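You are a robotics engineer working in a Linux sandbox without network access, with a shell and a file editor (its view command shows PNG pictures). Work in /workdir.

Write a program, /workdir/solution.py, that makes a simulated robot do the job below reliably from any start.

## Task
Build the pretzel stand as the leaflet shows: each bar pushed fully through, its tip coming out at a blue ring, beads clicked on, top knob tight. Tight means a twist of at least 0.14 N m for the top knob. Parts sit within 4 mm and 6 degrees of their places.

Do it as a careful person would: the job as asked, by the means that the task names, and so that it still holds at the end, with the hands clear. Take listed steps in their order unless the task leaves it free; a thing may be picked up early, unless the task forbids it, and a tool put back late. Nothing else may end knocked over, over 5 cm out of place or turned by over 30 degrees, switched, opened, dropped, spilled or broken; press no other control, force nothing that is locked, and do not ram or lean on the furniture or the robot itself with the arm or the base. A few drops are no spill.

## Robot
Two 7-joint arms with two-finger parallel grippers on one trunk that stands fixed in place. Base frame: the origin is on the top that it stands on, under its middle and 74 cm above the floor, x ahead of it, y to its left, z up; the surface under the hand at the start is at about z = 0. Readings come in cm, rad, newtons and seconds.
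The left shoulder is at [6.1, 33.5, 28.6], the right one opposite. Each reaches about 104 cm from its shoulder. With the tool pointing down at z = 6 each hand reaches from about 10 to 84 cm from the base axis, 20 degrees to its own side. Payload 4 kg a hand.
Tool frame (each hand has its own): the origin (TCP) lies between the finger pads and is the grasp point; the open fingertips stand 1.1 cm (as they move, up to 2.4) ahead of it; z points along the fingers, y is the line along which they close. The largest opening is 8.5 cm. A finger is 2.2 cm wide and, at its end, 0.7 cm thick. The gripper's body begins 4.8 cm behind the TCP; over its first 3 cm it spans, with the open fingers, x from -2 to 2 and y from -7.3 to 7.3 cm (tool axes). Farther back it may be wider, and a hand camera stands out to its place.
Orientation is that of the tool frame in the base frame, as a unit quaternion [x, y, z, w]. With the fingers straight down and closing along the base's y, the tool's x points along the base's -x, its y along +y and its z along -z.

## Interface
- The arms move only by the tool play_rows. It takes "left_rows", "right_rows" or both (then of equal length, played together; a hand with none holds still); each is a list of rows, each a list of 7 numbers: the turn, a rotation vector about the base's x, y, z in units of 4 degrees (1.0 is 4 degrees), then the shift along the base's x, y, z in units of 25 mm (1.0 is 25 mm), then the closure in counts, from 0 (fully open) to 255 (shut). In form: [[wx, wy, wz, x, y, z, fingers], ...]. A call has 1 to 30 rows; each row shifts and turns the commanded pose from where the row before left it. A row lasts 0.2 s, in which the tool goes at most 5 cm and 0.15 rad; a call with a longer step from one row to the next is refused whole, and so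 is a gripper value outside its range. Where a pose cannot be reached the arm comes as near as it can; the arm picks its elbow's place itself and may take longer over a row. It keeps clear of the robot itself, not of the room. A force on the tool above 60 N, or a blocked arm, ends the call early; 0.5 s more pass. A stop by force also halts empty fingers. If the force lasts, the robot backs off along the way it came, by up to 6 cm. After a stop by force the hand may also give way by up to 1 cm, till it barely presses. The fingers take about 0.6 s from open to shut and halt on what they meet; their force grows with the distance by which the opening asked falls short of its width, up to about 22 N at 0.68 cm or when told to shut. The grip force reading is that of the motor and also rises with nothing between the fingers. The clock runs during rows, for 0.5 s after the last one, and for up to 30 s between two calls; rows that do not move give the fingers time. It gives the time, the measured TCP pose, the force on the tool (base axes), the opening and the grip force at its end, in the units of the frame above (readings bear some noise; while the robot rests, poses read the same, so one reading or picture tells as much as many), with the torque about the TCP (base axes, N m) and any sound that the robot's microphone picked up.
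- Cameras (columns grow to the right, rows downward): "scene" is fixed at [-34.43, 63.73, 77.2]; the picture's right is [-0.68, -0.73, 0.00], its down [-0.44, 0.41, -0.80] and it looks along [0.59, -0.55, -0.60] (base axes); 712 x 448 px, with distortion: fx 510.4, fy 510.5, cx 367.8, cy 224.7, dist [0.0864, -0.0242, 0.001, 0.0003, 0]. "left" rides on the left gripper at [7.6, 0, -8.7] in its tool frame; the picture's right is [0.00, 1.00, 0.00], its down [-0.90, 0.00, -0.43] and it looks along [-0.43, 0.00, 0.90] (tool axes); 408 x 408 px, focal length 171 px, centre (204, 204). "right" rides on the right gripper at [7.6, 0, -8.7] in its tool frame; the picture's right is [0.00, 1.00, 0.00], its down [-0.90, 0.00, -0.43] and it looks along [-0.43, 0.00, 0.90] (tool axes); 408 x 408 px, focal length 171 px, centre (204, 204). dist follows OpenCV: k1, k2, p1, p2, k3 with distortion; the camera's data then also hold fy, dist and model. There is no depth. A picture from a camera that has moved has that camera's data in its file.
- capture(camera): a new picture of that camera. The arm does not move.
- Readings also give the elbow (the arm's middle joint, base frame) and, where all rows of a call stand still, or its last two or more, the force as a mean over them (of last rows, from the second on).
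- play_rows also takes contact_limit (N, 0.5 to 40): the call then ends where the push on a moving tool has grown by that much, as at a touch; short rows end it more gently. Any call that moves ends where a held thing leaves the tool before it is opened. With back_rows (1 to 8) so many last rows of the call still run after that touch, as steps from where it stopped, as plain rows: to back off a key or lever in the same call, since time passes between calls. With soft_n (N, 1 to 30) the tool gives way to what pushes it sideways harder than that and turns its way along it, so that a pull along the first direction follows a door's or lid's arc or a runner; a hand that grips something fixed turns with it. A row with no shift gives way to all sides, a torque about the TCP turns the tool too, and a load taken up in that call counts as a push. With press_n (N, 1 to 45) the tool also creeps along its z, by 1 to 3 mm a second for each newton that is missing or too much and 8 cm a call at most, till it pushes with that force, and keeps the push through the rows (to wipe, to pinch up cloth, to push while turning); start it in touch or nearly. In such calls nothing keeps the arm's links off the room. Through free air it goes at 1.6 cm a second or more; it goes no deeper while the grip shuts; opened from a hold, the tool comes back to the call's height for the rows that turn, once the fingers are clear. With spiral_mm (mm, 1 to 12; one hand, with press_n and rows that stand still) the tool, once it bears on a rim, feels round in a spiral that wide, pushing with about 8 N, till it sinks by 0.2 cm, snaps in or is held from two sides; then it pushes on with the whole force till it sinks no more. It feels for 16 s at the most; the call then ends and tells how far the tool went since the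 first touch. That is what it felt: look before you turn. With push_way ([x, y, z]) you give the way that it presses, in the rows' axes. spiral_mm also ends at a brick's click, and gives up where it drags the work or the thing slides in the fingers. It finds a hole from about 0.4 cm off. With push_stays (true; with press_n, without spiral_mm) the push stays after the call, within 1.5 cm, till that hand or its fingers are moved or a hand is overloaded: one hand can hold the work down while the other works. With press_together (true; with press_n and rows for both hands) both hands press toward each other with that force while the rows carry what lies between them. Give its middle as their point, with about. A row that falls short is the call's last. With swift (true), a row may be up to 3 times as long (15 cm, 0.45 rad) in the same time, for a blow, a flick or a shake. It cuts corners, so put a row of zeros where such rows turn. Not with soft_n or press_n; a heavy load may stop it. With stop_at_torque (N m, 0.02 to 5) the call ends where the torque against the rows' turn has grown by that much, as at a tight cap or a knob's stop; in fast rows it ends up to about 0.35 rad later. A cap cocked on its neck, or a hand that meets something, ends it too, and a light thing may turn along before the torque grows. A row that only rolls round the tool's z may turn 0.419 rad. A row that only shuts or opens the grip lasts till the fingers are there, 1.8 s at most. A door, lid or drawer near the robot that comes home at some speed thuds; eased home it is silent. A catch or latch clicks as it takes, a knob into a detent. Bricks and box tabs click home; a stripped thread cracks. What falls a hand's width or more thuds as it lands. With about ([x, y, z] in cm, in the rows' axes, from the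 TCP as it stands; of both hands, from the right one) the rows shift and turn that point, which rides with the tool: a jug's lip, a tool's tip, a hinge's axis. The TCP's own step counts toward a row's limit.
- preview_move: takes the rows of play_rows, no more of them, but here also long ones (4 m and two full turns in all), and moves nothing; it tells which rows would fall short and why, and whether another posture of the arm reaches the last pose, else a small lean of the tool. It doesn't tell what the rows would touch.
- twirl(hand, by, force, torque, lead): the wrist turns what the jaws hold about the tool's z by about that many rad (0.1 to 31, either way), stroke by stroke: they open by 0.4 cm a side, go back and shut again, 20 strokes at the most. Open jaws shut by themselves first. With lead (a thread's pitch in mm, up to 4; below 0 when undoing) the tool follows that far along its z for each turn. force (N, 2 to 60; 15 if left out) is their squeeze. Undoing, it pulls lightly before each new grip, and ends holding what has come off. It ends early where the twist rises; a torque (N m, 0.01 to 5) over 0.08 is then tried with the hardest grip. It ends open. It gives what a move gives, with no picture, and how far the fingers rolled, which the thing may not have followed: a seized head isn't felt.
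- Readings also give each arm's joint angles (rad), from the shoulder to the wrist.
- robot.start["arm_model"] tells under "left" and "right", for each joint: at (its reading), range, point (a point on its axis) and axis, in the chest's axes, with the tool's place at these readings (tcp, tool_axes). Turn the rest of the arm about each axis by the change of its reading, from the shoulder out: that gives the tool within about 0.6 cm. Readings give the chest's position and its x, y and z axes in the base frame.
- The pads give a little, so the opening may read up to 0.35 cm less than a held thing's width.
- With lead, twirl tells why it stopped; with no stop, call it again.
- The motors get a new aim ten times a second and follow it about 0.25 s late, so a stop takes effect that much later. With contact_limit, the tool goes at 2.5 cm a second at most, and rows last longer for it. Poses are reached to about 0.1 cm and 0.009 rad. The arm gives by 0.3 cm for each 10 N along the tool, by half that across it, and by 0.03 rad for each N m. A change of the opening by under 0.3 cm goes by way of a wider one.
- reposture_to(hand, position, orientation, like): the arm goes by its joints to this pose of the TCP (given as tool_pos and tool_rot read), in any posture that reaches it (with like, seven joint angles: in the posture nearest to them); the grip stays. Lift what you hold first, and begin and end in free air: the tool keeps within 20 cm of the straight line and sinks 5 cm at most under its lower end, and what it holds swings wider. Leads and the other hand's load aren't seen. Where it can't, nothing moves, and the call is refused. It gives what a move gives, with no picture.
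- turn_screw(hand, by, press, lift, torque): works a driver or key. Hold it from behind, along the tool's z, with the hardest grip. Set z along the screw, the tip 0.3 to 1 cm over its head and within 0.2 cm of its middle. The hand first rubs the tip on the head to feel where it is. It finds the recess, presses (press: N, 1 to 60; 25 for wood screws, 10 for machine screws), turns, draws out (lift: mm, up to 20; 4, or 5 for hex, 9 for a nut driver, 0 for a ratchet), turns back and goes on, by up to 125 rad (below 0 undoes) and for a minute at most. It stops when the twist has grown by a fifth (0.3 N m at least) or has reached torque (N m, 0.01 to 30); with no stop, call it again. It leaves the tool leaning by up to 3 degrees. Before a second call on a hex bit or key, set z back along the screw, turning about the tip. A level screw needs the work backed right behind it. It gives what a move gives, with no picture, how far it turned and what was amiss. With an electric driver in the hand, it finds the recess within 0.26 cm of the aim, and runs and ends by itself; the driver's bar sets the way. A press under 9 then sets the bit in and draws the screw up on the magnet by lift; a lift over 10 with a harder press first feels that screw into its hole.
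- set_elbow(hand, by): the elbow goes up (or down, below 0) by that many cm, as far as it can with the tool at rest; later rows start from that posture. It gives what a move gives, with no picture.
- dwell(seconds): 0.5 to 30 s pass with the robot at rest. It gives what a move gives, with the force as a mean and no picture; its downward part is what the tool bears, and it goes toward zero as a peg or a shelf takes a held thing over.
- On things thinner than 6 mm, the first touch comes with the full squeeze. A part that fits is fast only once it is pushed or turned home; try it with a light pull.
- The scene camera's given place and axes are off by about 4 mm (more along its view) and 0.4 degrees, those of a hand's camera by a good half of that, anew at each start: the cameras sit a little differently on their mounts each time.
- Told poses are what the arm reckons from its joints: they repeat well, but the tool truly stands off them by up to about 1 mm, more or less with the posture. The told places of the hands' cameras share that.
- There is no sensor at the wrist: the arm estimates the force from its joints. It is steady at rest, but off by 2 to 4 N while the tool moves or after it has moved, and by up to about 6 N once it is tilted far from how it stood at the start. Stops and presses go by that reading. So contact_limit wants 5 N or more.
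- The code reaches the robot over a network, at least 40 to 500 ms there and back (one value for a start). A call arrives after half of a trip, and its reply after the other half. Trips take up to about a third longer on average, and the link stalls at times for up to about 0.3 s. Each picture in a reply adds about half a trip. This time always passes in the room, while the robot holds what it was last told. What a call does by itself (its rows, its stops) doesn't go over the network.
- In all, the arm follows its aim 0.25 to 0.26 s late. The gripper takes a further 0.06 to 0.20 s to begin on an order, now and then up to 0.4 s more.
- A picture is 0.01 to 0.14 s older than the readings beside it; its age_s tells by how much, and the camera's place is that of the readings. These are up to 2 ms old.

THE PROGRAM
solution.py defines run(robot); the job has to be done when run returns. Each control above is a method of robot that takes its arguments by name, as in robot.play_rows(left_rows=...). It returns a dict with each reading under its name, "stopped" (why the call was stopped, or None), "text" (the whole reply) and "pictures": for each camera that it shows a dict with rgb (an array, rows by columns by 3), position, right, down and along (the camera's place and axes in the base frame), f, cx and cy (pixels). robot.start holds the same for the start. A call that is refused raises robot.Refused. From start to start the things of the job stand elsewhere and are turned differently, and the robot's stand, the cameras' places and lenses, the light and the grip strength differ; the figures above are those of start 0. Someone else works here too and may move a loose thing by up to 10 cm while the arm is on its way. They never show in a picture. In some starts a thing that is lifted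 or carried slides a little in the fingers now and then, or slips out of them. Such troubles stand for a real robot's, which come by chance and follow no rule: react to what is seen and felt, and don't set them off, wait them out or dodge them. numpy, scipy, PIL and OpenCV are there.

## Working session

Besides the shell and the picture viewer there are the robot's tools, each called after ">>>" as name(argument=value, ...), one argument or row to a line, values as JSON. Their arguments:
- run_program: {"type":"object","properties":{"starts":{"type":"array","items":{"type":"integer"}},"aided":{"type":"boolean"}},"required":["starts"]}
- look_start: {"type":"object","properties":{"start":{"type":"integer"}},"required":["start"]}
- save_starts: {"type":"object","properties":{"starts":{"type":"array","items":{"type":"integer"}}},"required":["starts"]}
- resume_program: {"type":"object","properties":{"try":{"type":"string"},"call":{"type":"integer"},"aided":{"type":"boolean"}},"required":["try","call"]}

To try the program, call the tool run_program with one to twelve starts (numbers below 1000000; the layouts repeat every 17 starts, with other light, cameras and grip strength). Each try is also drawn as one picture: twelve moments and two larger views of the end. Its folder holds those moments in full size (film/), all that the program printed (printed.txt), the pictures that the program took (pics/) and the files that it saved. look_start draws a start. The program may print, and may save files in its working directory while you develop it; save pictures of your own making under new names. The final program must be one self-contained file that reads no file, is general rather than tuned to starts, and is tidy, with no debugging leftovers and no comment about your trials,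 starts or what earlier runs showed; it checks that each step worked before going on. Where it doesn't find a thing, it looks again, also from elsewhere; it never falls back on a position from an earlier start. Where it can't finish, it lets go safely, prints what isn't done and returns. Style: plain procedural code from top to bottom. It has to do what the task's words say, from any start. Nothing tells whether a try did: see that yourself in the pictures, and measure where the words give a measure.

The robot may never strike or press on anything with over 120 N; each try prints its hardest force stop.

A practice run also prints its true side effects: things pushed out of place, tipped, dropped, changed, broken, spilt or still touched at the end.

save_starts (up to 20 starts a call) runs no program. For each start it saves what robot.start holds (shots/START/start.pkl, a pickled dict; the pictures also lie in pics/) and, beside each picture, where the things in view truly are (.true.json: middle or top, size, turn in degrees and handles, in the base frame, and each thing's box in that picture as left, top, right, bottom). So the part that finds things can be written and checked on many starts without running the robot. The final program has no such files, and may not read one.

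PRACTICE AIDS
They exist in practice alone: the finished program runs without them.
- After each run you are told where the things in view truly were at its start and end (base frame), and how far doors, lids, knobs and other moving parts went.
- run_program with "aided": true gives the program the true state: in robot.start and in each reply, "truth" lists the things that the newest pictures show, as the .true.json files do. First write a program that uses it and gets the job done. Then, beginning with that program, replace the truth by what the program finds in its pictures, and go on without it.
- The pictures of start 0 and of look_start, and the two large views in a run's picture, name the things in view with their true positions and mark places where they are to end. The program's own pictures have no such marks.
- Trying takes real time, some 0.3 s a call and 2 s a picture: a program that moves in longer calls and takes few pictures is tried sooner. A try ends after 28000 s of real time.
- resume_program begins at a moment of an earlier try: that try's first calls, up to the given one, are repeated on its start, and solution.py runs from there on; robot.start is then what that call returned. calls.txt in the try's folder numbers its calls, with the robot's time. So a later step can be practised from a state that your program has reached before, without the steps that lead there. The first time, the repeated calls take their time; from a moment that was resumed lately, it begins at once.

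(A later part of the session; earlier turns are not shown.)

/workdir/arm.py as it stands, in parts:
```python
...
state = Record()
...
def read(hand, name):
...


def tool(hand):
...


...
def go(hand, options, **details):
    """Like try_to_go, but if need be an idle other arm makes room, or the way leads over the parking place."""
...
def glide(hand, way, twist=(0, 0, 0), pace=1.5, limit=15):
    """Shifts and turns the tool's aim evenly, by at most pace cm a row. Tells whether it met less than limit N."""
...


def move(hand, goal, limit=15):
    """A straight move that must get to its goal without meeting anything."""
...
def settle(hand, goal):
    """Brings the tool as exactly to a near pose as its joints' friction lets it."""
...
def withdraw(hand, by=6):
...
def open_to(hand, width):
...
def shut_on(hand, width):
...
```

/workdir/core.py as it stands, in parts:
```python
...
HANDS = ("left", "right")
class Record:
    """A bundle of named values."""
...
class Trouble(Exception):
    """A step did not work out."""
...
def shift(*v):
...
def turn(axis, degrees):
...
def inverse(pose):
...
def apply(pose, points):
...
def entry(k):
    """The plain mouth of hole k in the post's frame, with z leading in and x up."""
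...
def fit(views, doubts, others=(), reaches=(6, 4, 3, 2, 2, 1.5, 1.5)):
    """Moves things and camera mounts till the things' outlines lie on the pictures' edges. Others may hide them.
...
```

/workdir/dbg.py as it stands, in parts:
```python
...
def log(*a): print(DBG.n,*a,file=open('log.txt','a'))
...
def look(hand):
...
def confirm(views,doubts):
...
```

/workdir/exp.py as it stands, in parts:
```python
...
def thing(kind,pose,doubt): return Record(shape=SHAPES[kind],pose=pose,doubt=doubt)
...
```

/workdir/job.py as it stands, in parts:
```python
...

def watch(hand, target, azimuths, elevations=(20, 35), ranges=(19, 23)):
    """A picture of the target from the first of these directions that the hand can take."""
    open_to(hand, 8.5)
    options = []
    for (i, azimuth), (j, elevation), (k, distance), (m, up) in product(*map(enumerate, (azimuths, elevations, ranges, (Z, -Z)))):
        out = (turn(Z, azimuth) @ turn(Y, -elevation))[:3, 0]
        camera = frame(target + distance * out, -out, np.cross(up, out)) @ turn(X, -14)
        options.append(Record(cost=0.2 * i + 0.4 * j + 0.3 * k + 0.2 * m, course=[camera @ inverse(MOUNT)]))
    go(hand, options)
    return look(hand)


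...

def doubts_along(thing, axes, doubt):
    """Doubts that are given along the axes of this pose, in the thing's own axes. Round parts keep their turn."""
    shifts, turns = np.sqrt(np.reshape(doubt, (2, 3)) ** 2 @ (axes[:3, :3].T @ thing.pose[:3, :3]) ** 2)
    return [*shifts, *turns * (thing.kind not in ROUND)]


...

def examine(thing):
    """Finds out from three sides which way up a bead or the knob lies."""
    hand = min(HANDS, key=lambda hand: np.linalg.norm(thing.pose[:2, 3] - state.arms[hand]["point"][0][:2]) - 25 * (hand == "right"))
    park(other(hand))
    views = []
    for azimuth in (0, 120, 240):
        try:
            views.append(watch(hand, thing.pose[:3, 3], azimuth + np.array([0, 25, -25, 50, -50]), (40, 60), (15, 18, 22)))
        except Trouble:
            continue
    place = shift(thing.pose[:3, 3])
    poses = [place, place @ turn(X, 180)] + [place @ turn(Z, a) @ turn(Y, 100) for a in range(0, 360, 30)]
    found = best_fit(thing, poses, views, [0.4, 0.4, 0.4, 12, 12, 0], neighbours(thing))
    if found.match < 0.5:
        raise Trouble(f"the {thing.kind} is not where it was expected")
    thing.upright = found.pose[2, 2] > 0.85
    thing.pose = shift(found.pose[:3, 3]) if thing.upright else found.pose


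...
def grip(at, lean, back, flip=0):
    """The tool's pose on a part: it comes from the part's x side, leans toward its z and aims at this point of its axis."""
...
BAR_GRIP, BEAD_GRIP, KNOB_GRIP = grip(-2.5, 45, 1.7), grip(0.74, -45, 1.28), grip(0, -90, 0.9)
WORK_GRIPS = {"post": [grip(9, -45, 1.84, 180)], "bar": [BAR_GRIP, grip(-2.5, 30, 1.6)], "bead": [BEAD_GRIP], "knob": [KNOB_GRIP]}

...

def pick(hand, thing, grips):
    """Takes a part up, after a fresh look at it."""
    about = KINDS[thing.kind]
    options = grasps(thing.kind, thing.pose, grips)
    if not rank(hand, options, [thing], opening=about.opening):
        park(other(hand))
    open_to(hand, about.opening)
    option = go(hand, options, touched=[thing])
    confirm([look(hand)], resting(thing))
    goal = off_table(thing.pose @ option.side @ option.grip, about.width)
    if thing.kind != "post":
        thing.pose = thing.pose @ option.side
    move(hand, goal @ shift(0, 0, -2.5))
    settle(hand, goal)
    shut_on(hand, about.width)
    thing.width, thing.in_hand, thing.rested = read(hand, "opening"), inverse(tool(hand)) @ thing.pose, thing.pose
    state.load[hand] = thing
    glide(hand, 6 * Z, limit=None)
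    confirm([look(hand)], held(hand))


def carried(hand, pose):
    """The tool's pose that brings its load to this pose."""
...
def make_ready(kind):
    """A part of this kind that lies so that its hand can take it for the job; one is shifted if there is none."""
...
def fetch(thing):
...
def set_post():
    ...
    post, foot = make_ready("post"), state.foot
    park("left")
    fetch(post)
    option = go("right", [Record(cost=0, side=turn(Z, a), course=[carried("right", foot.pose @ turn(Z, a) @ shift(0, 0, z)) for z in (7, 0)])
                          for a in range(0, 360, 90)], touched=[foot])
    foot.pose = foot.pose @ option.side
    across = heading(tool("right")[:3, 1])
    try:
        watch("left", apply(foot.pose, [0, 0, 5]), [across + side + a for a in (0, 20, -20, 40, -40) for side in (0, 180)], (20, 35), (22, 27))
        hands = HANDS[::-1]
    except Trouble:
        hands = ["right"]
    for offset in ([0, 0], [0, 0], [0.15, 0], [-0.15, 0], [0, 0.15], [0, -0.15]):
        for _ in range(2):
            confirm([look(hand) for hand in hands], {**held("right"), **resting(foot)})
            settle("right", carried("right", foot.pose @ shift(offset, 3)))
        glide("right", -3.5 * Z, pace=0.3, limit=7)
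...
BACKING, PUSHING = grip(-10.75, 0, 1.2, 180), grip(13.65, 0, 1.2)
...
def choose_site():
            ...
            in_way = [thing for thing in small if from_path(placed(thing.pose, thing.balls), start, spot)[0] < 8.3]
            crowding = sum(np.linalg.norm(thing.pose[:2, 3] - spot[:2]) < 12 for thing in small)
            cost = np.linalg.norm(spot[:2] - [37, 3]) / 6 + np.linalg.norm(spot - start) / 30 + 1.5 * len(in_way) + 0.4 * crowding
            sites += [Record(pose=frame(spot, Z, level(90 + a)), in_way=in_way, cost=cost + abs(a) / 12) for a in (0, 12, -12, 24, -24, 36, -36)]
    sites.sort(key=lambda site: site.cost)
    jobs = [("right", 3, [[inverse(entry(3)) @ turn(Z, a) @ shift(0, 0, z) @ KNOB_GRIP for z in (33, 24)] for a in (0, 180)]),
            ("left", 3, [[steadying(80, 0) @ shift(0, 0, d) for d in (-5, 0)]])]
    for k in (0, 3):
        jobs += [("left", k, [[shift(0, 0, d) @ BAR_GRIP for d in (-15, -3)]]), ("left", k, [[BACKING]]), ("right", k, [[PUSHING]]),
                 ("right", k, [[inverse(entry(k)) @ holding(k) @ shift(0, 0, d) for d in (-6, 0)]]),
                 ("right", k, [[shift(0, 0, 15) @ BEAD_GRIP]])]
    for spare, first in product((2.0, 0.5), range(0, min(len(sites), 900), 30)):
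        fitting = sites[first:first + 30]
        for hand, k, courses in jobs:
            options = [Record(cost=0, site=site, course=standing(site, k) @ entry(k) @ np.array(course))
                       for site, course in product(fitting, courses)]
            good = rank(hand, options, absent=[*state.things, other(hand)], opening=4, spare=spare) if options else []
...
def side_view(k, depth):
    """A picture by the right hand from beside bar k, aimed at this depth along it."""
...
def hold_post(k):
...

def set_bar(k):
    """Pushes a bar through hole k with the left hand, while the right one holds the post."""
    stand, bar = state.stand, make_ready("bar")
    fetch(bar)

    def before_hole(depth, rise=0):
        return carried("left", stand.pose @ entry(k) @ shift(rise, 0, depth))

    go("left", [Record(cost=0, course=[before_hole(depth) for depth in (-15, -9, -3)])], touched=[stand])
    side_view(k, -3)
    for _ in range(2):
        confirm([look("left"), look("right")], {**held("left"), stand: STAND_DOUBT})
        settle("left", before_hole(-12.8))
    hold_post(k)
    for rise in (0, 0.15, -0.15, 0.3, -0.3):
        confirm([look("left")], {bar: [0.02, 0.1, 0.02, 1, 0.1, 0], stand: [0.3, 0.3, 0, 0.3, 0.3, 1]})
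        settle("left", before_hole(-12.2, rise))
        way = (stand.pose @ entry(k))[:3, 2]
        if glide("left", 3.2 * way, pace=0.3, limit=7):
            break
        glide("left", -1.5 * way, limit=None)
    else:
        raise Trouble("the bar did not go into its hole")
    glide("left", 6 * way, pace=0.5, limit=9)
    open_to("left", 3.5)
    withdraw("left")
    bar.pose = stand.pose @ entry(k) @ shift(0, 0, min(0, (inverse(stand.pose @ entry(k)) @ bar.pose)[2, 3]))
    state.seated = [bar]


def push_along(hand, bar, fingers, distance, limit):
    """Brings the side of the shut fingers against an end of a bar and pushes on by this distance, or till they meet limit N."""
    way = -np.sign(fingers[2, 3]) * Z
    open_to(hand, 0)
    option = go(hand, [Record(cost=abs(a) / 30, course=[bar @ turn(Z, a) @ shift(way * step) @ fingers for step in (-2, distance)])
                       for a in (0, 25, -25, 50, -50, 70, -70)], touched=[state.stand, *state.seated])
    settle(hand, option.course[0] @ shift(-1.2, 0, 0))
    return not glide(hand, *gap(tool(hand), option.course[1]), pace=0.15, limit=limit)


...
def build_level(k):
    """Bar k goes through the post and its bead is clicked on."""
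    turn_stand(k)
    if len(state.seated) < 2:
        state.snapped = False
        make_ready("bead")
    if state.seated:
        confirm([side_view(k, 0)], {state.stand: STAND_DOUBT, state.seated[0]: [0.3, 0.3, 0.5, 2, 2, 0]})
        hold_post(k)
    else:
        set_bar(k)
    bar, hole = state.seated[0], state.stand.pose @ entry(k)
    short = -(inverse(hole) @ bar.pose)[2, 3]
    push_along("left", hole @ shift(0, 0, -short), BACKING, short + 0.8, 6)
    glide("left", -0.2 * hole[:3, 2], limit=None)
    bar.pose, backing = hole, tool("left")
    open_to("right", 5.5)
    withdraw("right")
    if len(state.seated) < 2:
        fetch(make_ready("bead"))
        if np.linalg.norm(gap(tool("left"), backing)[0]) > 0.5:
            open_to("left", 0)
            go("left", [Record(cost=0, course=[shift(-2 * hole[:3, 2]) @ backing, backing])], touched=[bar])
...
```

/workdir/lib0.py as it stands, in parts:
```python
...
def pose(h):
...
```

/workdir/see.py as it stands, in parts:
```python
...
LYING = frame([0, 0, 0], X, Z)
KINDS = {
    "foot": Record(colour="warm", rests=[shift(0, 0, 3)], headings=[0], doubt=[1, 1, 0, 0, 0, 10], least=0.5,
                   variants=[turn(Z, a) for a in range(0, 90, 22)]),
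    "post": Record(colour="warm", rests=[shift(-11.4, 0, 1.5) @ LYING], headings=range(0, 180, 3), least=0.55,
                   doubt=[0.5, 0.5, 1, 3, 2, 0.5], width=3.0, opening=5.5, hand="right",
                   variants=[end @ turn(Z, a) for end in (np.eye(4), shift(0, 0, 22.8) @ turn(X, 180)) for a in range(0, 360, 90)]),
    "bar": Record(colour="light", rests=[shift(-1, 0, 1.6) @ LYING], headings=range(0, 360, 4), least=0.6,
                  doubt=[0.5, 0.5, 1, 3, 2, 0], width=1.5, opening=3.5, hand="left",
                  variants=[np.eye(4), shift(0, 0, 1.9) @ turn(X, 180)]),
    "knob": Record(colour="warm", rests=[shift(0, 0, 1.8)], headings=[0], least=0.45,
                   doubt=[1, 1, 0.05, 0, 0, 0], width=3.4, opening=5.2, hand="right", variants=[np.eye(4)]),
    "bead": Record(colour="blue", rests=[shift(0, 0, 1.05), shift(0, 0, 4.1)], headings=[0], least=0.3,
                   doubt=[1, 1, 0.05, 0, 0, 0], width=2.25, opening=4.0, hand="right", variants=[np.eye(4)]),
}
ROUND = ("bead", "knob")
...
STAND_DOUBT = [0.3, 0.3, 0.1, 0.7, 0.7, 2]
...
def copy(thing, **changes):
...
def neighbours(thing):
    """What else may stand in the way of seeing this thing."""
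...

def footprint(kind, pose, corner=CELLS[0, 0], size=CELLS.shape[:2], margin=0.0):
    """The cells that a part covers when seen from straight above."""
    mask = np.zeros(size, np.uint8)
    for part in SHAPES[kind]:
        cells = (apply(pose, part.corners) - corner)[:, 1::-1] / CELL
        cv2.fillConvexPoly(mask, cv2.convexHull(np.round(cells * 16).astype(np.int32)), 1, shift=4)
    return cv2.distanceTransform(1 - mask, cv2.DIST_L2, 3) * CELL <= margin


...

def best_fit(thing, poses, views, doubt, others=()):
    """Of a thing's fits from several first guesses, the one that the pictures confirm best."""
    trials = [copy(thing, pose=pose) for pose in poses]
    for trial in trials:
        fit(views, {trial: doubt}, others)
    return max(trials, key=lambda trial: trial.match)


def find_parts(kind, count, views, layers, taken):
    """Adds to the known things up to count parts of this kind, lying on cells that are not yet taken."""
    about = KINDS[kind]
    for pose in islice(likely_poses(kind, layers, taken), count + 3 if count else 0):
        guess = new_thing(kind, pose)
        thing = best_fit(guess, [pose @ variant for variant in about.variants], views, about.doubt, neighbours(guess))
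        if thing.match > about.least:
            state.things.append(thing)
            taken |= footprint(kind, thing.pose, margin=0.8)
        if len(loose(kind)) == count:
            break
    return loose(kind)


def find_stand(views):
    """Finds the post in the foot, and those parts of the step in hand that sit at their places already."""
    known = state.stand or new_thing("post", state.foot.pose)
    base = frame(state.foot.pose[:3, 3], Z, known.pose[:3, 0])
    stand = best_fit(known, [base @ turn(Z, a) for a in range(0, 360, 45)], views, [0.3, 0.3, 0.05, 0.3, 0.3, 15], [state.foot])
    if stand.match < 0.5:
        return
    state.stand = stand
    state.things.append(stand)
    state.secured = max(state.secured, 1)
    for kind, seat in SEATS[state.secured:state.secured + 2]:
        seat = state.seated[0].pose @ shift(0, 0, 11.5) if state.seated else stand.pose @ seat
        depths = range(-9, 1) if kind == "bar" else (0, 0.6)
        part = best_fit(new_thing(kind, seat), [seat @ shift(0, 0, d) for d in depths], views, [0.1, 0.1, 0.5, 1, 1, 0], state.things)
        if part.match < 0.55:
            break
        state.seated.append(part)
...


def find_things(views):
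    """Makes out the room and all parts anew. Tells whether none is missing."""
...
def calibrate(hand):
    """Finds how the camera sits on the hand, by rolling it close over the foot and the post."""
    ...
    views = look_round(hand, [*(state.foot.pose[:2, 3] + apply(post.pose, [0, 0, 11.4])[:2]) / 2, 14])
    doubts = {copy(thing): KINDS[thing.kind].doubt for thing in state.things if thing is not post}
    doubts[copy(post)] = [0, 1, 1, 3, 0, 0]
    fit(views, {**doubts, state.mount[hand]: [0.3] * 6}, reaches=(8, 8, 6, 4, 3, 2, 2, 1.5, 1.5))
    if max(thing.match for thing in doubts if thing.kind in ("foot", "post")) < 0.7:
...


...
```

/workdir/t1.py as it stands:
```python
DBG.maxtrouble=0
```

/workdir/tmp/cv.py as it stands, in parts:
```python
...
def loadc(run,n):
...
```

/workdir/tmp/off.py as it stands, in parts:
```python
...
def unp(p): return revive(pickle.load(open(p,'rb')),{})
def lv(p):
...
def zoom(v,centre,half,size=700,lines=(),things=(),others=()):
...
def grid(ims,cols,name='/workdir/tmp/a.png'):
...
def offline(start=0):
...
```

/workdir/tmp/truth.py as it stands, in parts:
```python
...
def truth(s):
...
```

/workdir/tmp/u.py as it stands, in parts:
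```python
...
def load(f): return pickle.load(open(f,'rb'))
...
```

View /workdir/tmp/a.png

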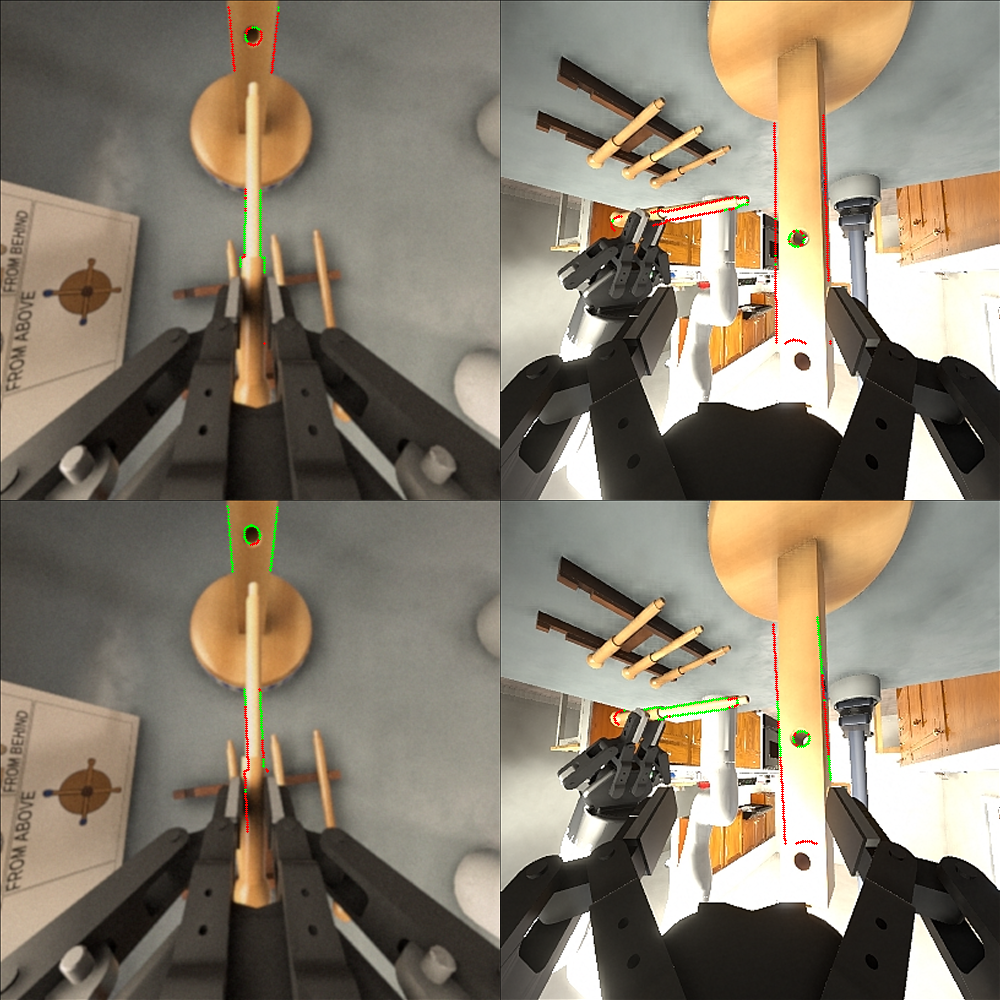

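```bash
cd /workdir && cat > tmp/d6.py <<'EOF'
__name__='x'
exec(open('/workdir/tmp/cv.py').read())
ims=[]
for run in ('028_start0','028_start2','028_start3','028_start5'):
    n=[int(l.split()[0]) for l in open(f'/workdir/runs/{run}/log.txt') if 'confirm set_bar' in l][0]
    vs,d=loadc(run,n); v=vs[1]; print(run,v.pose[:3,3],v.pose[:3,2],v.focal,[ (t.kind,t.pose[:3,3]) for t in d], v.mount.pose[:3,3], vs[0].mount.pose[:3,3])
    ims.append(zoom(v,apply(v.pose,[0,0,10]),10*204/v.focal,500))
grid(ims,2)
EOF
python3 tmp/d6.py; for s in 2 5; do grep -A30 'set_bar 0' runs/028_start$s/log.txt | cut -c1-220 | head -9; done
```

```text
028_start0 [52.57 -2.36 20.02] [-0.86  0.5  -0.1 ] 171.3 [('bar', array([37.36, 18.4 , 13.52])), ('post', array([37.33,  1.9 ,  3.  ]))] [-0.01  0.08  0.27] [-0.07 -0.24  0.12]
028_start2 [52.91 -0.81 19.85] [-0.86  0.5  -0.1 ] 171.3 [('bar', array([37.09, 20.36, 13.48])), ('post', array([37.05,  3.88,  3.  ]))] [-0.02 -0.2  -0.42] [ 0.13 -0.03 -0.16]
028_start3 [50.66 -2.54 19.88] [-0.86  0.5  -0.1 ] 171.3 [('bar', array([35.19, 18.41, 13.59])), ('post', array([35.3 ,  1.91,  3.07]))] [ 0.18 -0.18  0.07] [-0.07 -0.51 -0.35]
028_start5 [50.54 -2.62 20.04] [-0.86  0.5  -0.11] 171.3 [('bar', array([35.07, 18.29, 13.47])), ('post', array([35.1 ,  1.74,  3.  ]))] [-0.05  0.05 -0.01] [ 0.06  0.21 -0.59]
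111 - set_bar 0 t 223.4 cpu 35 real 460
116   confirm pick [116]  | bar m0.99 [33.86 36.44  2.02] d[-0.   -0.05 -0.  ] r[-0.   0.1 -0. ] E[0.06 0.11 0.02]
124   confirm pick [124]  | bar m1.00 [33.79 36.4   7.93] d[-0.14  0.06  0.09] r[-0.2  0.9  0. ] E[-0.02 -0.03 -0.06]
133   confirm set_bar [132, 133]  | bar m0.93 [37.09 20.4  13.58] d[ 0.1   0.   -0.04] r[ 0.1 -0.9  0. ] E[-0.12  0.07 -0.04] | post m0.89 [37.04  3.7   3.04] d[-0.19  0.01  0.04] r[ 0.2  0.1 -0.3] E[-0.13 -0.08 -0.01]
139   confirm set_bar [138, 139]  | bar m0.93 [37.25 18.01 13.46] d[ 0.02 -0.   -0.01] r[-0.   0.1  0. ] E[-0.07  0.08 -0.04] | post m0.87 [37.09  3.74  3.03] d[ 0.04 -0.05 -0.01] r[-0.1 -0.  -0.4] E[-0.1  -0.04 -0.02]
148   confirm set_bar [148]  | bar m1.00 [37.35 18.04 13.53] d[-0. -0.  0.] r[-0. -0. -0.] E[-0.06  0.11  0.04] | post m1.00 [37.07  3.73  3.03] d[-0.01  0.01 -0.  ] r[-0. -0.  0.] E[-0.03 -0.04 -0.02]
154 - push_along left 6 t 298.7 cpu 36 real 637
163   ! glide<push_along<build_level l F [0.3, 0.2, 0.8] {'stopped': "stopped in row 16 (left hand): the force on the tool changed by as much as was asked; the commanded pose now lies on 
173   confirm pick [173]  | bead m0.91 [ 32.6  -17.52   1.04] d[ 0.14 -0.03 -0.  ] r[-0. -0.  0.] E[-0.   -0.02 -0.06]
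132 - set_bar 0 t 241.3 cpu 37 real 493
137   confirm pick [137]  | bar m1.00 [33.62 21.91  1.92] d[ 0.06 -0.11  0.01] r[-0.1  0.2  0. ] E[ 0.02  0.03 -0.07]
142   confirm pick [142]  | bar m1.00 [33.66 21.9   7.79] d[-0.12 -0.11  0.04] r[-0.1  0.6  0. ] E[-0.04  0.01 -0.19]
150   confirm set_bar [149, 150]  | bar m0.83 [35.09 18.31 13.67] d[ 0.19 -0.01 -0.02] r[ 0.1 -0.7 -0. ] E[-0.01  0.08 -0.04] | post m0.87 [35.12  1.74  3.04] d[ 0.   -0.02  0.04] r[ 0.   0.2 -0.4] E[ 0.02 -0.01 -0.01]
156   confirm set_bar [155, 156]  | bar m0.89 [35.22 16.12 13.51] d[ 0.02 -0.   -0.1 ] r[-0.3 -0.2 -0. ] E[ 0.01  0.09 -0.  ] | post m0.88 [35.08  1.74  3.02] d[-0.    0.04 -0.02] r[ 0.1 -0.   0. ] E[ 0.   -0.01 -0.03]
166   confirm set_bar [166]  | bar m0.96 [35.23 16.03 13.5 ] d[-0.   -0.01  0.  ] r[0. 0. 0.] E[0.03 0.1  0.01] | post m0.99 [35.09  1.75  3.02] d[ 0.01 -0.01  0.  ] r[0.1 0.  0. ] E[-0.08 -0.1  -0.03]
174 - push_along left 6 t 308.1 cpu 38 real 658
183   ! glide<push_along<build_level l F [0.4, 1.0, -0.3] {'stopped': "stopped in row 11 (left hand): the force on the tool changed by as much as was asked; the commanded pose now lies on 
192   confirm pick [192]  | bead m1.00 [ 34.16 -43.97   1.05] d[0.03 0.06 0.01] r[ 0. -0.  0.] E[-0.04  0.03 -0.05]
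```

View /workdir/tmp/a.png

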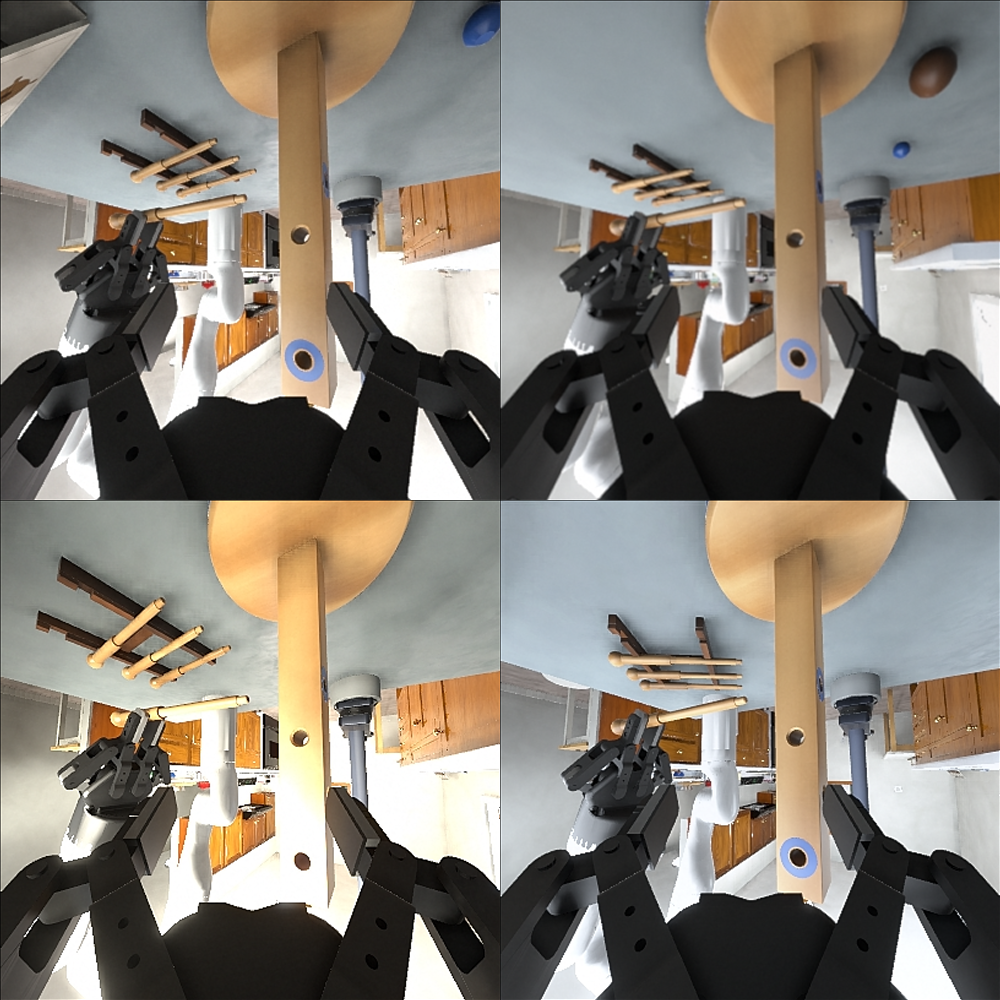

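```bash
cd /workdir && cat > tmp/d7.py <<'EOF'
exec(open('/workdir/tmp/off.py').read())
def mp(p): return np.r_[p[:3,3],np.degrees(Rotation.from_matrix(p[:3,:3]).as_rotvec())]
ims=[]
for s in (0,2,3,5):
    run=f'/workdir/runs/028_start{s}'; offline(s)
    st=[f for f in sorted(glob.glob(run+'/state*.pkl'))][2]; S=unp(st); n=int(st[-8:-4])
    vs=[lv(f) for f in sorted(glob.glob(run+'/v*.pkl')) if int(f[-8:-4])<=n][-10:]
    tr=truth(s)
    for h,V in (('right',vs[:5]),('left',vs[5:])):
        assert V[0].hand==h
        m=Record(pose=S['mount'][h].pose.copy(),shape=None)
        for v in V: v.mount=m
        th=[copy(t) for t in S['things']]
        for t in th:
            mid={'post':11.85,'bar':0.93,'foot':-1.5,'bead':0,'knob':0}[t.kind]; c=apply(t.pose,[0,0,mid])
            x=min((np.array(x['centre']) for x in tr if x['name'].split()[-1]==t.kind),key=lambda x:np.linalg.norm(x-c),default=c)
            if t.kind=='post': x[2]=1.5
            if np.linalg.norm(x-c)<1: t.pose=shift(x-c)@t.pose
        a=mp(m.pose); d={t:[0.03,0.03,0.03,1,1,1] if t.kind in('post','bar') else [0.03,0.03,0.03,0,0,5*(t.kind=='foot')] for t in th}
        fit(V,{**d,m:[0.3]*6}); print(s,h,a,'->',mp(m.pose),[round(float(t.match),2) for t in th[:2]])
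        if s==3: ims+=[zoom(v,apply(v.pose,[0,0,10]),10*204/v.focal,400,things=th) for v in V[:3]]
grid(ims,3)
EOF
python3 tmp/d7.py
```

```text
0 right [-0.01  0.08  0.27 -0.22 -0.16  0.05] -> [ 0.01  0.1   0.3  -0.08 -0.2   0.21] [0.99, 0.95]
0 left [-0.07 -0.24  0.12 -0.13  0.08  0.01] -> [-0.13 -0.19  0.19  0.05  0.26 -0.24] [0.97, 0.94]Traceback (most recent call last):
  File "/workdir/tmp/d7.py", line 10, in <module>
    assert V[0].hand==h
           ^^^^^^^^^^^^
AssertionError
```

View /workdir/tmp/a.png

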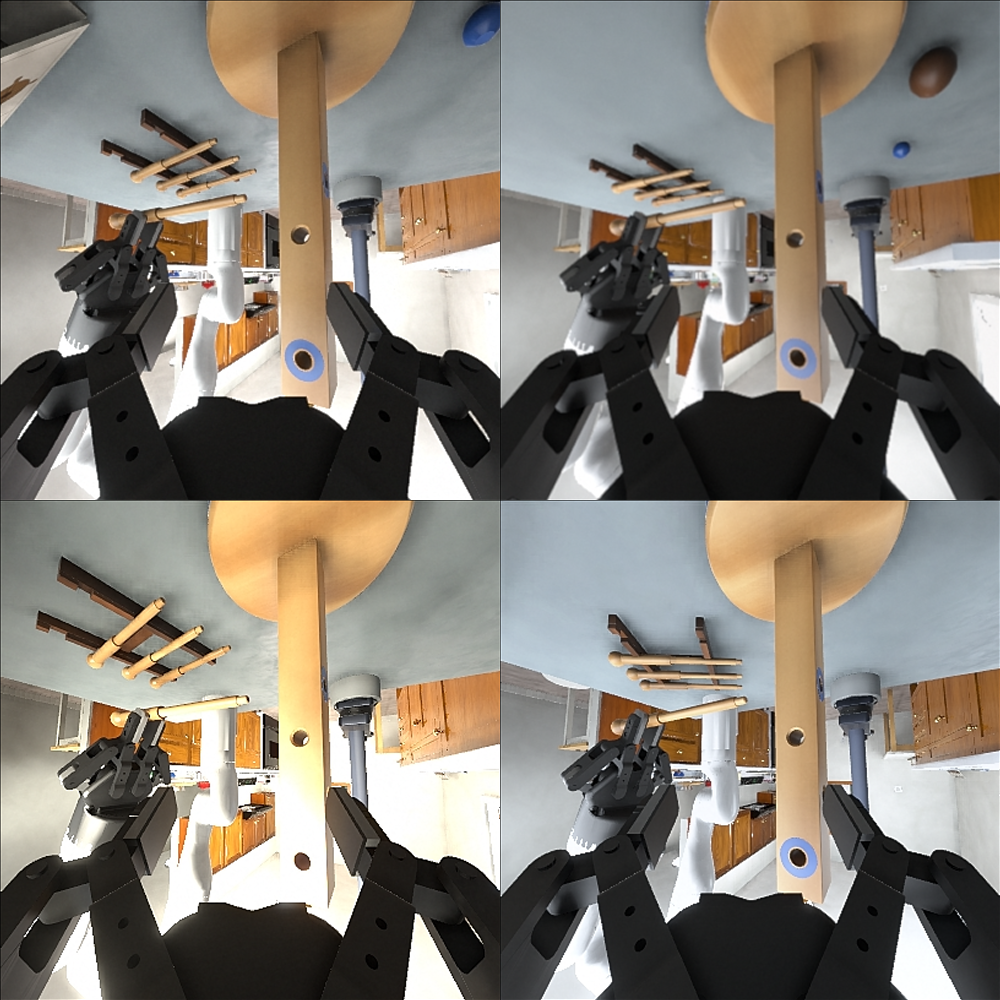

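```bash
cd /workdir && python3 - <<'EOF'
def rep(a,b):
    global s
    assert s.count(a)>=1,a
    s=s.replace(a,b)
s=open('job.py').read()
a=s.index('def doubts_along'); b=s.index('def examine(')
s=s[:a]+s[b:]
rep('''best_fit(thing, poses, views, [0.4, 0.4, 0.4, 12, 12, 0], neighbours(thing))''','''best_fit(thing, poses, views, lambda trial: {trial: [0.4, 0.4, 0.4, 12, 12, 0]}, neighbours(thing))''')
open('job.py','w').write(s)
s=open('see.py').read()
a=s.index('KINDS = {'); b=s.index('ROUND = ')
s=s[:a]+'''KINDS = {
    "foot": Record(colour="warm", rests=[shift(0, 0, 3)], headings=[0], least=0.5, variants=[turn(Z, a) for a in range(0, 90, 11)]),
    "post": Record(colour="warm", rests=[shift(-11.4, 0, 1.5) @ LYING], headings=range(0, 180, 3), least=0.55,
                   variants=[end @ turn(Z, a) for end in (np.eye(4), shift(0, 0, 22.8) @ turn(X, 180)) for a in range(0, 360, 90)],
                   width=3.0, opening=5.5, hand="right"),
    "bar": Record(colour="light", rests=[shift(-1, 0, 1.6) @ LYING], headings=range(0, 360, 4), least=0.6,
                  variants=[np.eye(4), shift(0, 0, 1.9) @ turn(X, 180)], width=1.5, opening=3.5, hand="left"),
    "knob": Record(colour="warm", rests=[shift(0, 0, 1.8)], headings=[0], least=0.45, variants=[np.eye(4)],
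                   width=3.4, opening=5.2, hand="right"),
    "bead": Record(colour="blue", rests=[shift(0, 0, 1.05), shift(0, 0, 4.1)], headings=[0], least=0.3, variants=[np.eye(4)],
                   width=2.25, opening=4.0, hand="right"),
}
'''+s[b:]
rep('''def footprint(''','''def doubts_along(thing, axes, shifts, turns):
    """Doubts that are given along the axes of this pose, in the thing's own axes. Round parts keep their turn."""
    shifts, turns = np.sqrt(np.square([shifts, turns]) @ np.square(axes[:3, :3].T @ thing.pose[:3, :3]))
    return {thing: [*shifts, *turns * (thing.kind not in ROUND)]}


def resting(thing):
    """The doubts about a thing at rest. A bar may lie on its rack or on the table; all else lies flat."""
    lift, tilt = (0.3, 1) if thing.kind == "bar" else (0.01, 0.02)
    return doubts_along(thing, np.eye(4), [0.7, 0.7, lift], [tilt, tilt, 3])


def held(hand):
    """The doubts about a part that may have slid between the fingers."""
    return doubts_along(state.load[hand], tool(hand), [0.25, 0.08, 0.25], [0.8, 2, 0.8])


def footprint(''')
rep('''def best_fit(thing, poses, views, doubt, others=()):''','''def best_fit(thing, poses, views, doubts_about, others=()):''')
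rep('fit(views, {trial: doubt}, others)','fit(views, doubts_about(trial), others)')
rep('views, about.doubt, neighbours(guess))','views, resting, neighbours(guess))')
rep('views, [0.3, 0.3, 0.05, 0.3, 0.3, 15], [state.foot])','views,\n                     lambda trial: {trial: [0.3, 0.3, 0.05, 0.3, 0.3, 15]}, [state.foot])')
rep('views, [0.1, 0.1, 0.5, 1, 1, 0], state.things)','views,\n                        lambda trial: {trial: [0.1, 0.1, 0.5, 1, 1, 0]}, state.things)')
rep('''    doubts = {copy(thing): KINDS[thing.kind].doubt for thing in state.things if thing is not post}
    doubts[copy(post)] = [0, 1, 1, 3, 0, 0]
''','''    doubts = {trial: resting(trial)[trial] for trial in map(copy, state.things)}
''')
open('see.py','w').write(s)
EOF
cat > tmp/d7.py <<'EOF'
exec(open('/workdir/tmp/off.py').read())
def mp(p): return np.r_[p[:3,3],np.degrees(Rotation.from_matrix(p[:3,:3]).as_rotvec())]
MID={'post':11.85,'bar':0.93,'foot':-1.5,'bead':0,'knob':0}
def err(s,t):
    c=apply(t.pose,[0,0,MID[t.kind]]); return c-min((np.array(x['centre']) for x in truth(s) if x['name'].split()[-1]==t.kind),key=lambda x:np.linalg.norm(x-c),default=c)
for s in map(int,sys.argv[1:]):
    run=f'/workdir/runs/028_start{s}'; offline(s)
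    st=[f for f in sorted(glob.glob(run+'/state*.pkl'))][2]; S=unp(st); n=int(st[-8:-4])
    vs=[lv(f) for f in sorted(glob.glob(run+'/v*.pkl')) if int(f[-8:-4])<=n][2:]
    for v in vs: v.mount=state.mount[v.hand]; v.pose=v.base
    low=[v for v in vs if v.base[2,3]<30]; high=[v for v in vs if v.base[2,3]>30]
    print(s,len(high),len(low),find_things(high))
    for h in HANDS[::-1]:
        look_round=lambda hand,spot: [v for v in low if v.hand==hand]
        calibrate(h); print('  ',h,mp(S['mount'][h].pose),'->',mp(state.mount[h].pose),look_round(h,0)[0].base[:3,3])
    find_things(high); print('  ',' '.join(f"{t.kind}m{t.match:.2f}{err(s,t)}".replace(' ',',').replace(',,',',') for t in state.things))
    for h in HANDS:
      for t in state.things[:2]:
        t=copy(t); fit(look_round(h,0),resting(t),state.things[2:]); print('    low',h,t.kind,round(t.match,2),err(s,t),end='')
    print()
EOF
export OMP_NUM_THREADS=1 OPENBLAS_NUM_THREADS=1; python3 tmp/d7.py 0 2 > tmp/o1.txt 2>&1 & python3 tmp/d7.py 3 5; wait; cat tmp/o1.txt
```

```text
3 10 23 True
   right [ 0.18 -0.18  0.07 -0.21 -0.47 -0.14] -> [-0.05 -0.05  0.28  0.33  0.07 -0.19] [ 25.85 -18.38  22.73]
   left [-0.07 -0.51 -0.35 -0.43 -0.26 -0.04] -> [-0.27 -0.39 -0.1   0.02  0.17 -0.25] [29.65 -4.18 22.63]
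   footm0.88[,0.21,-0.06,0.01] postm0.80[,0.07,0.04,-0.,] barm0.97[,0.12,-0.01,-0.21] barm0.91[,0.12,0.03,-0.2,] barm0.91[,0.07,-0.08,0.,] barm0.89[,0.06,-0.01,-0.16] knobm0.68[,0.03,0.,,-0.,] beadm1.00[,0.02,-0.03,-0.05] beadm0.79[,0.02,0.05,-0.05] beadm0.88[-0.04,0.02,-0.05] beadm0.75[,0.26,-0.05,-0.05]
    low left foot 0.89 [ 0.11 -0.15 -0.03]    low left post 0.91 [ 0.1   0.12 -0.01]    low right foot 0.87 [ 0.08 -0.01 -0.01]    low right post 0.86 [ 0.01 -0.   -0.01]
5 10 27 True
   right [-0.05  0.05 -0.01  0.2   0.17 -0.02] -> [-0.08  0.02 -0.03  0.12  0.22 -0.17] [ 26.56 -17.65  22.71]
   left [ 0.06  0.21 -0.59  0.    0.2   0.08] -> [ 0.06  0.22 -0.61 -0.03  0.22 -0.06] [ 34.12 -10.04  22.67]
   footm0.99[-0.08,-0.06,-0.,] postm0.83[,0.02,0.01,-0.,] barm0.91[-0.06,0.15,0.02] barm0.97[-0.05,0.18,-0.11] barm0.85[-0.03,0.11,-0.01] barm0.91[-0.08,0.05,0.08] knobm0.78[,0.08,0.,,-0.,] beadm0.99[,0.,,-0.04,-0.05] beadm0.97[-0.,,-0.03,-0.05] beadm0.85[-0.03,-0.08,-0.05] beadm0.99[-0.04,0.01,-0.05]
    low left foot 0.92 [-0.07  0.    0.01]    low left post 0.42 [ 0.07 -0.04  0.  ]    low right foot 0.87 [-0.09 -0.04 -0.01]    low right post 0.88 [-0.05  0.04 -0.02]
0 10 10 True
   right [-0.01  0.08  0.27 -0.22 -0.16  0.05] -> [-0.01  0.11  0.3  -0.06 -0.12 -0.02] [ 28.45 -15.    22.69]
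   left [-0.07 -0.24  0.12 -0.13  0.08  0.01] -> [-0.09 -0.19  0.14  0.03  0.14 -0.04] [32.22 -0.85 22.68]
   footm1.00[-0.07,-0.03,-0.,] postm0.85[0.01,0.04,0.,] barm0.99[0.01,0.08,0.01] barm0.98[0.02,0.02,0.09] barm0.99[,0.01,0.06,-0.01] barm0.99[0.04,0.05,0.1,] knobm0.90[,0.14,-0.01,-0.,] beadm0.92[-0.03,0.04,-0.05] beadm0.85[,0.04,0.01,-0.05] beadm0.90[,0.06,0.04,-0.05] beadm0.85[-0.07,-0.04,-0.05]
    low left foot 0.99 [-0.03  0.03  0.  ]    low left post 0.92 [ 0.03 -0.14  0.  ]    low right foot 1.0 [-0.09  0.01 -0.  ]    low right post 0.96 [0.04 0.15 0.01]
2 10 19 True
   right [-0.02 -0.2  -0.42 -0.23 -0.04 -0.01] -> [-0.03 -0.12 -0.3  -0.01  0.08 -0.19] [31.62  1.12 22.67]
   left [ 0.13 -0.03 -0.16  0.02 -0.19 -0.  ] -> [ 0.11 -0.02 -0.05  0.13 -0.12 -0.  ] [24.09  8.63 22.72]
   footm0.94[-0.07,0.07,0.,] postm0.88[-0.07,-0.01,0.,] barm0.96[-0.07,0.21,-0.2,] barm0.94[-0.05,0.24,-0.11] barm0.96[,0.01,0.22,-0.19] barm0.94[-0.,,0.18,0.07] knobm0.84[-0.08,0.,,-0.,] beadm0.72[-0.04,0.11,-0.05] beadm0.71[-0.14,0.02,-0.05] beadm0.70[-0.12,0.02,-0.05] beadm0.72[-0.15,-0.03,-0.05]
    low left foot 0.95 [-0.07  0.01 -0.  ]    low left post 0.89 [-0.04 -0.01 -0.02]    low right foot 0.91 [-0.01 -0.02 -0.  ]    low right post 0.82 [-0.    0.02  0.01]
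```

```bash
cd /workdir && python3 - <<'EOF'
def rep(a,b):
    global s
    assert s.count(a)>=1,a
    s=s.replace(a,b)
s=open('job.py').read()
rep('elevations=(20, 35), ranges=(19, 23)','elevations=(40, 30, 50), ranges=(19, 23)')
rep('for side in (0, 180)], (20, 35), (22, 27))','for side in (0, 180)], (25, 35), (22, 27))')
rep('grip(-2.5, 30, 1.6)','grip(-3.8, 30, 1.6)')
rep('for d in (-15, -3)]]','for d in (-15, 0)]]')
a=s.index('def set_bar(k)'); b=s.index('def push_along')
s=s[:a]+'''def at_hole(k, depth, rise=0):
    """The left tool's pose that brings its bar this far short of its seat in hole k."""
    return carried("left", state.stand.pose @ entry(k) @ shift(rise, 0, -depth))


def thread_bar(k):
    """The left hand fetches a bar and enters its tip into hole k, while the right one holds the post."""
    stand = state.stand
    fetch(make_ready("bar"))
    go("left", [Record(cost=0, course=[at_hole(k, depth) for depth in (15, 7, 0)])], touched=[stand])
    side_view(k, -3)
    for _ in range(2):
        confirm([look("left"), look("right")], {**held("left"), stand: STAND_DOUBT})
        settle("left", at_hole(k, 12.8))
    hold_post(k)
    for rise in (0, 0.15, -0.15, 0.3, -0.3):
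        confirm([look("left")], {state.load["left"]: [0.02, 0.1, 0.02, 1, 0.1, 0], stand: [0.3, 0.3, 0, 0.3, 0.3, 1]})
        settle("left", at_hole(k, 12.2, rise))
        way = (stand.pose @ entry(k))[:3, 2]
        if glide("left", 3.2 * way, pace=0.3, limit=7):
            return
        glide("left", -1.5 * way, limit=None)
    raise Trouble("the bar did not go into its hole")


def short_of_seat(bar, k):
    return -(inverse(state.stand.pose @ entry(k)) @ bar.pose)[2, 3]


def set_bar(k):
    """Pushes a bar fully through hole k: a new one, or one that hangs in there already. The right hand stays on the post."""
    if state.seated:
        bar = state.seated[0]
        confirm([side_view(k, 0)], {state.stand: STAND_DOUBT, bar: [0.3, 0.3, 0.5, 2, 2, 0]})
        hold_post(k)
        if short_of_seat(bar, k) < 0.3:
            return
        open_to("left", 3.5)
        go("left", [Record(cost=0, course=[bar.pose @ BAR_GRIP @ shift(0, 0, d) for d in (-6, 0)])], touched=[state.stand, bar])
        take("left", bar, bar.pose @ BAR_GRIP)
        settle("left", at_hole(k, short_of_seat(bar, k)))
    else:
        thread_bar(k)
    bar, way = state.load["left"], (state.stand.pose @ entry(k))[:3, 2]
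    for _ in range(3):
        if short_of_seat(bar, k) > 0.3:
            glide("left", (short_of_seat(bar, k) + 0.3) * way, pace=0.4, limit=9)
    open_to("left", 3.5)
    withdraw("left")
    state.seated = [bar, *state.seated[1:]]
    if short_of_seat(bar, k) > 0.5:
        raise Trouble("the bar stuck in its hole")


'''+s[b:]
a=s.index('    if state.seated:\n        confirm([side_view(k, 0)], {state.stand: STAND_DOUBT, state.seated[0]'); b=s.index('    glide("left", -0.2 * hole')
s=s[:a]+'''    set_bar(k)
    bar, hole = state.seated[0], state.stand.pose @ entry(k)
    push_along("left", hole, BACKING, 0.7, 6)
'''+s[b:]
rep('''    move(hand, goal @ shift(0, 0, -2.5))
    settle(hand, goal)
    shut_on(hand, about.width)
    thing.width, thing.in_hand, thing.rested = read(hand, "opening"), inverse(tool(hand)) @ thing.pose, thing.pose
    state.load[hand] = thing
''','''    take(hand, thing, goal)
''')
rep('''def pick(hand, thing, grips):''','''def take(hand, thing, goal):
    """Moves the open hand in along its fingers and shuts it on a part."""
    move(hand, goal @ shift(0, 0, -2.5))
    settle(hand, goal)
    shut_on(hand, KINDS[thing.kind].width)
    thing.width, thing.in_hand, thing.rested = read(hand, "opening"), inverse(tool(hand)) @ thing.pose, thing.pose
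    state.load[hand] = thing


def pick(hand, thing, grips):''')
open('job.py','w').write(s)
EOF
export OMP_NUM_THREADS=1 OPENBLAS_NUM_THREADS=1; python3 tmp/dry.py 0 10 > tmp/o1.txt 2>&1 & python3 tmp/dry.py 2 8; wait; cat tmp/o1.txt; ./mk.sh core.py arm.py see.py job.py dbg.py t1.py
```

```text
2 OK site (array([37.2,  4. ]), 90) calls 492 t 887 cpu 17
  - shift_aside ['bar'] 440 26
  - shift_aside ['bar'] 632 30
8 OK site (array([33. ,  1.9]), 90) calls 510 t 883 cpu 18
0 OK site (array([37.2,  1.9]), 90) calls 476 t 831 cpu 13
  - shift_aside ['post'] 4 14
10 OK site (array([30.9, 20.8]), 90) calls 506 t 897 cpu 25
built
```

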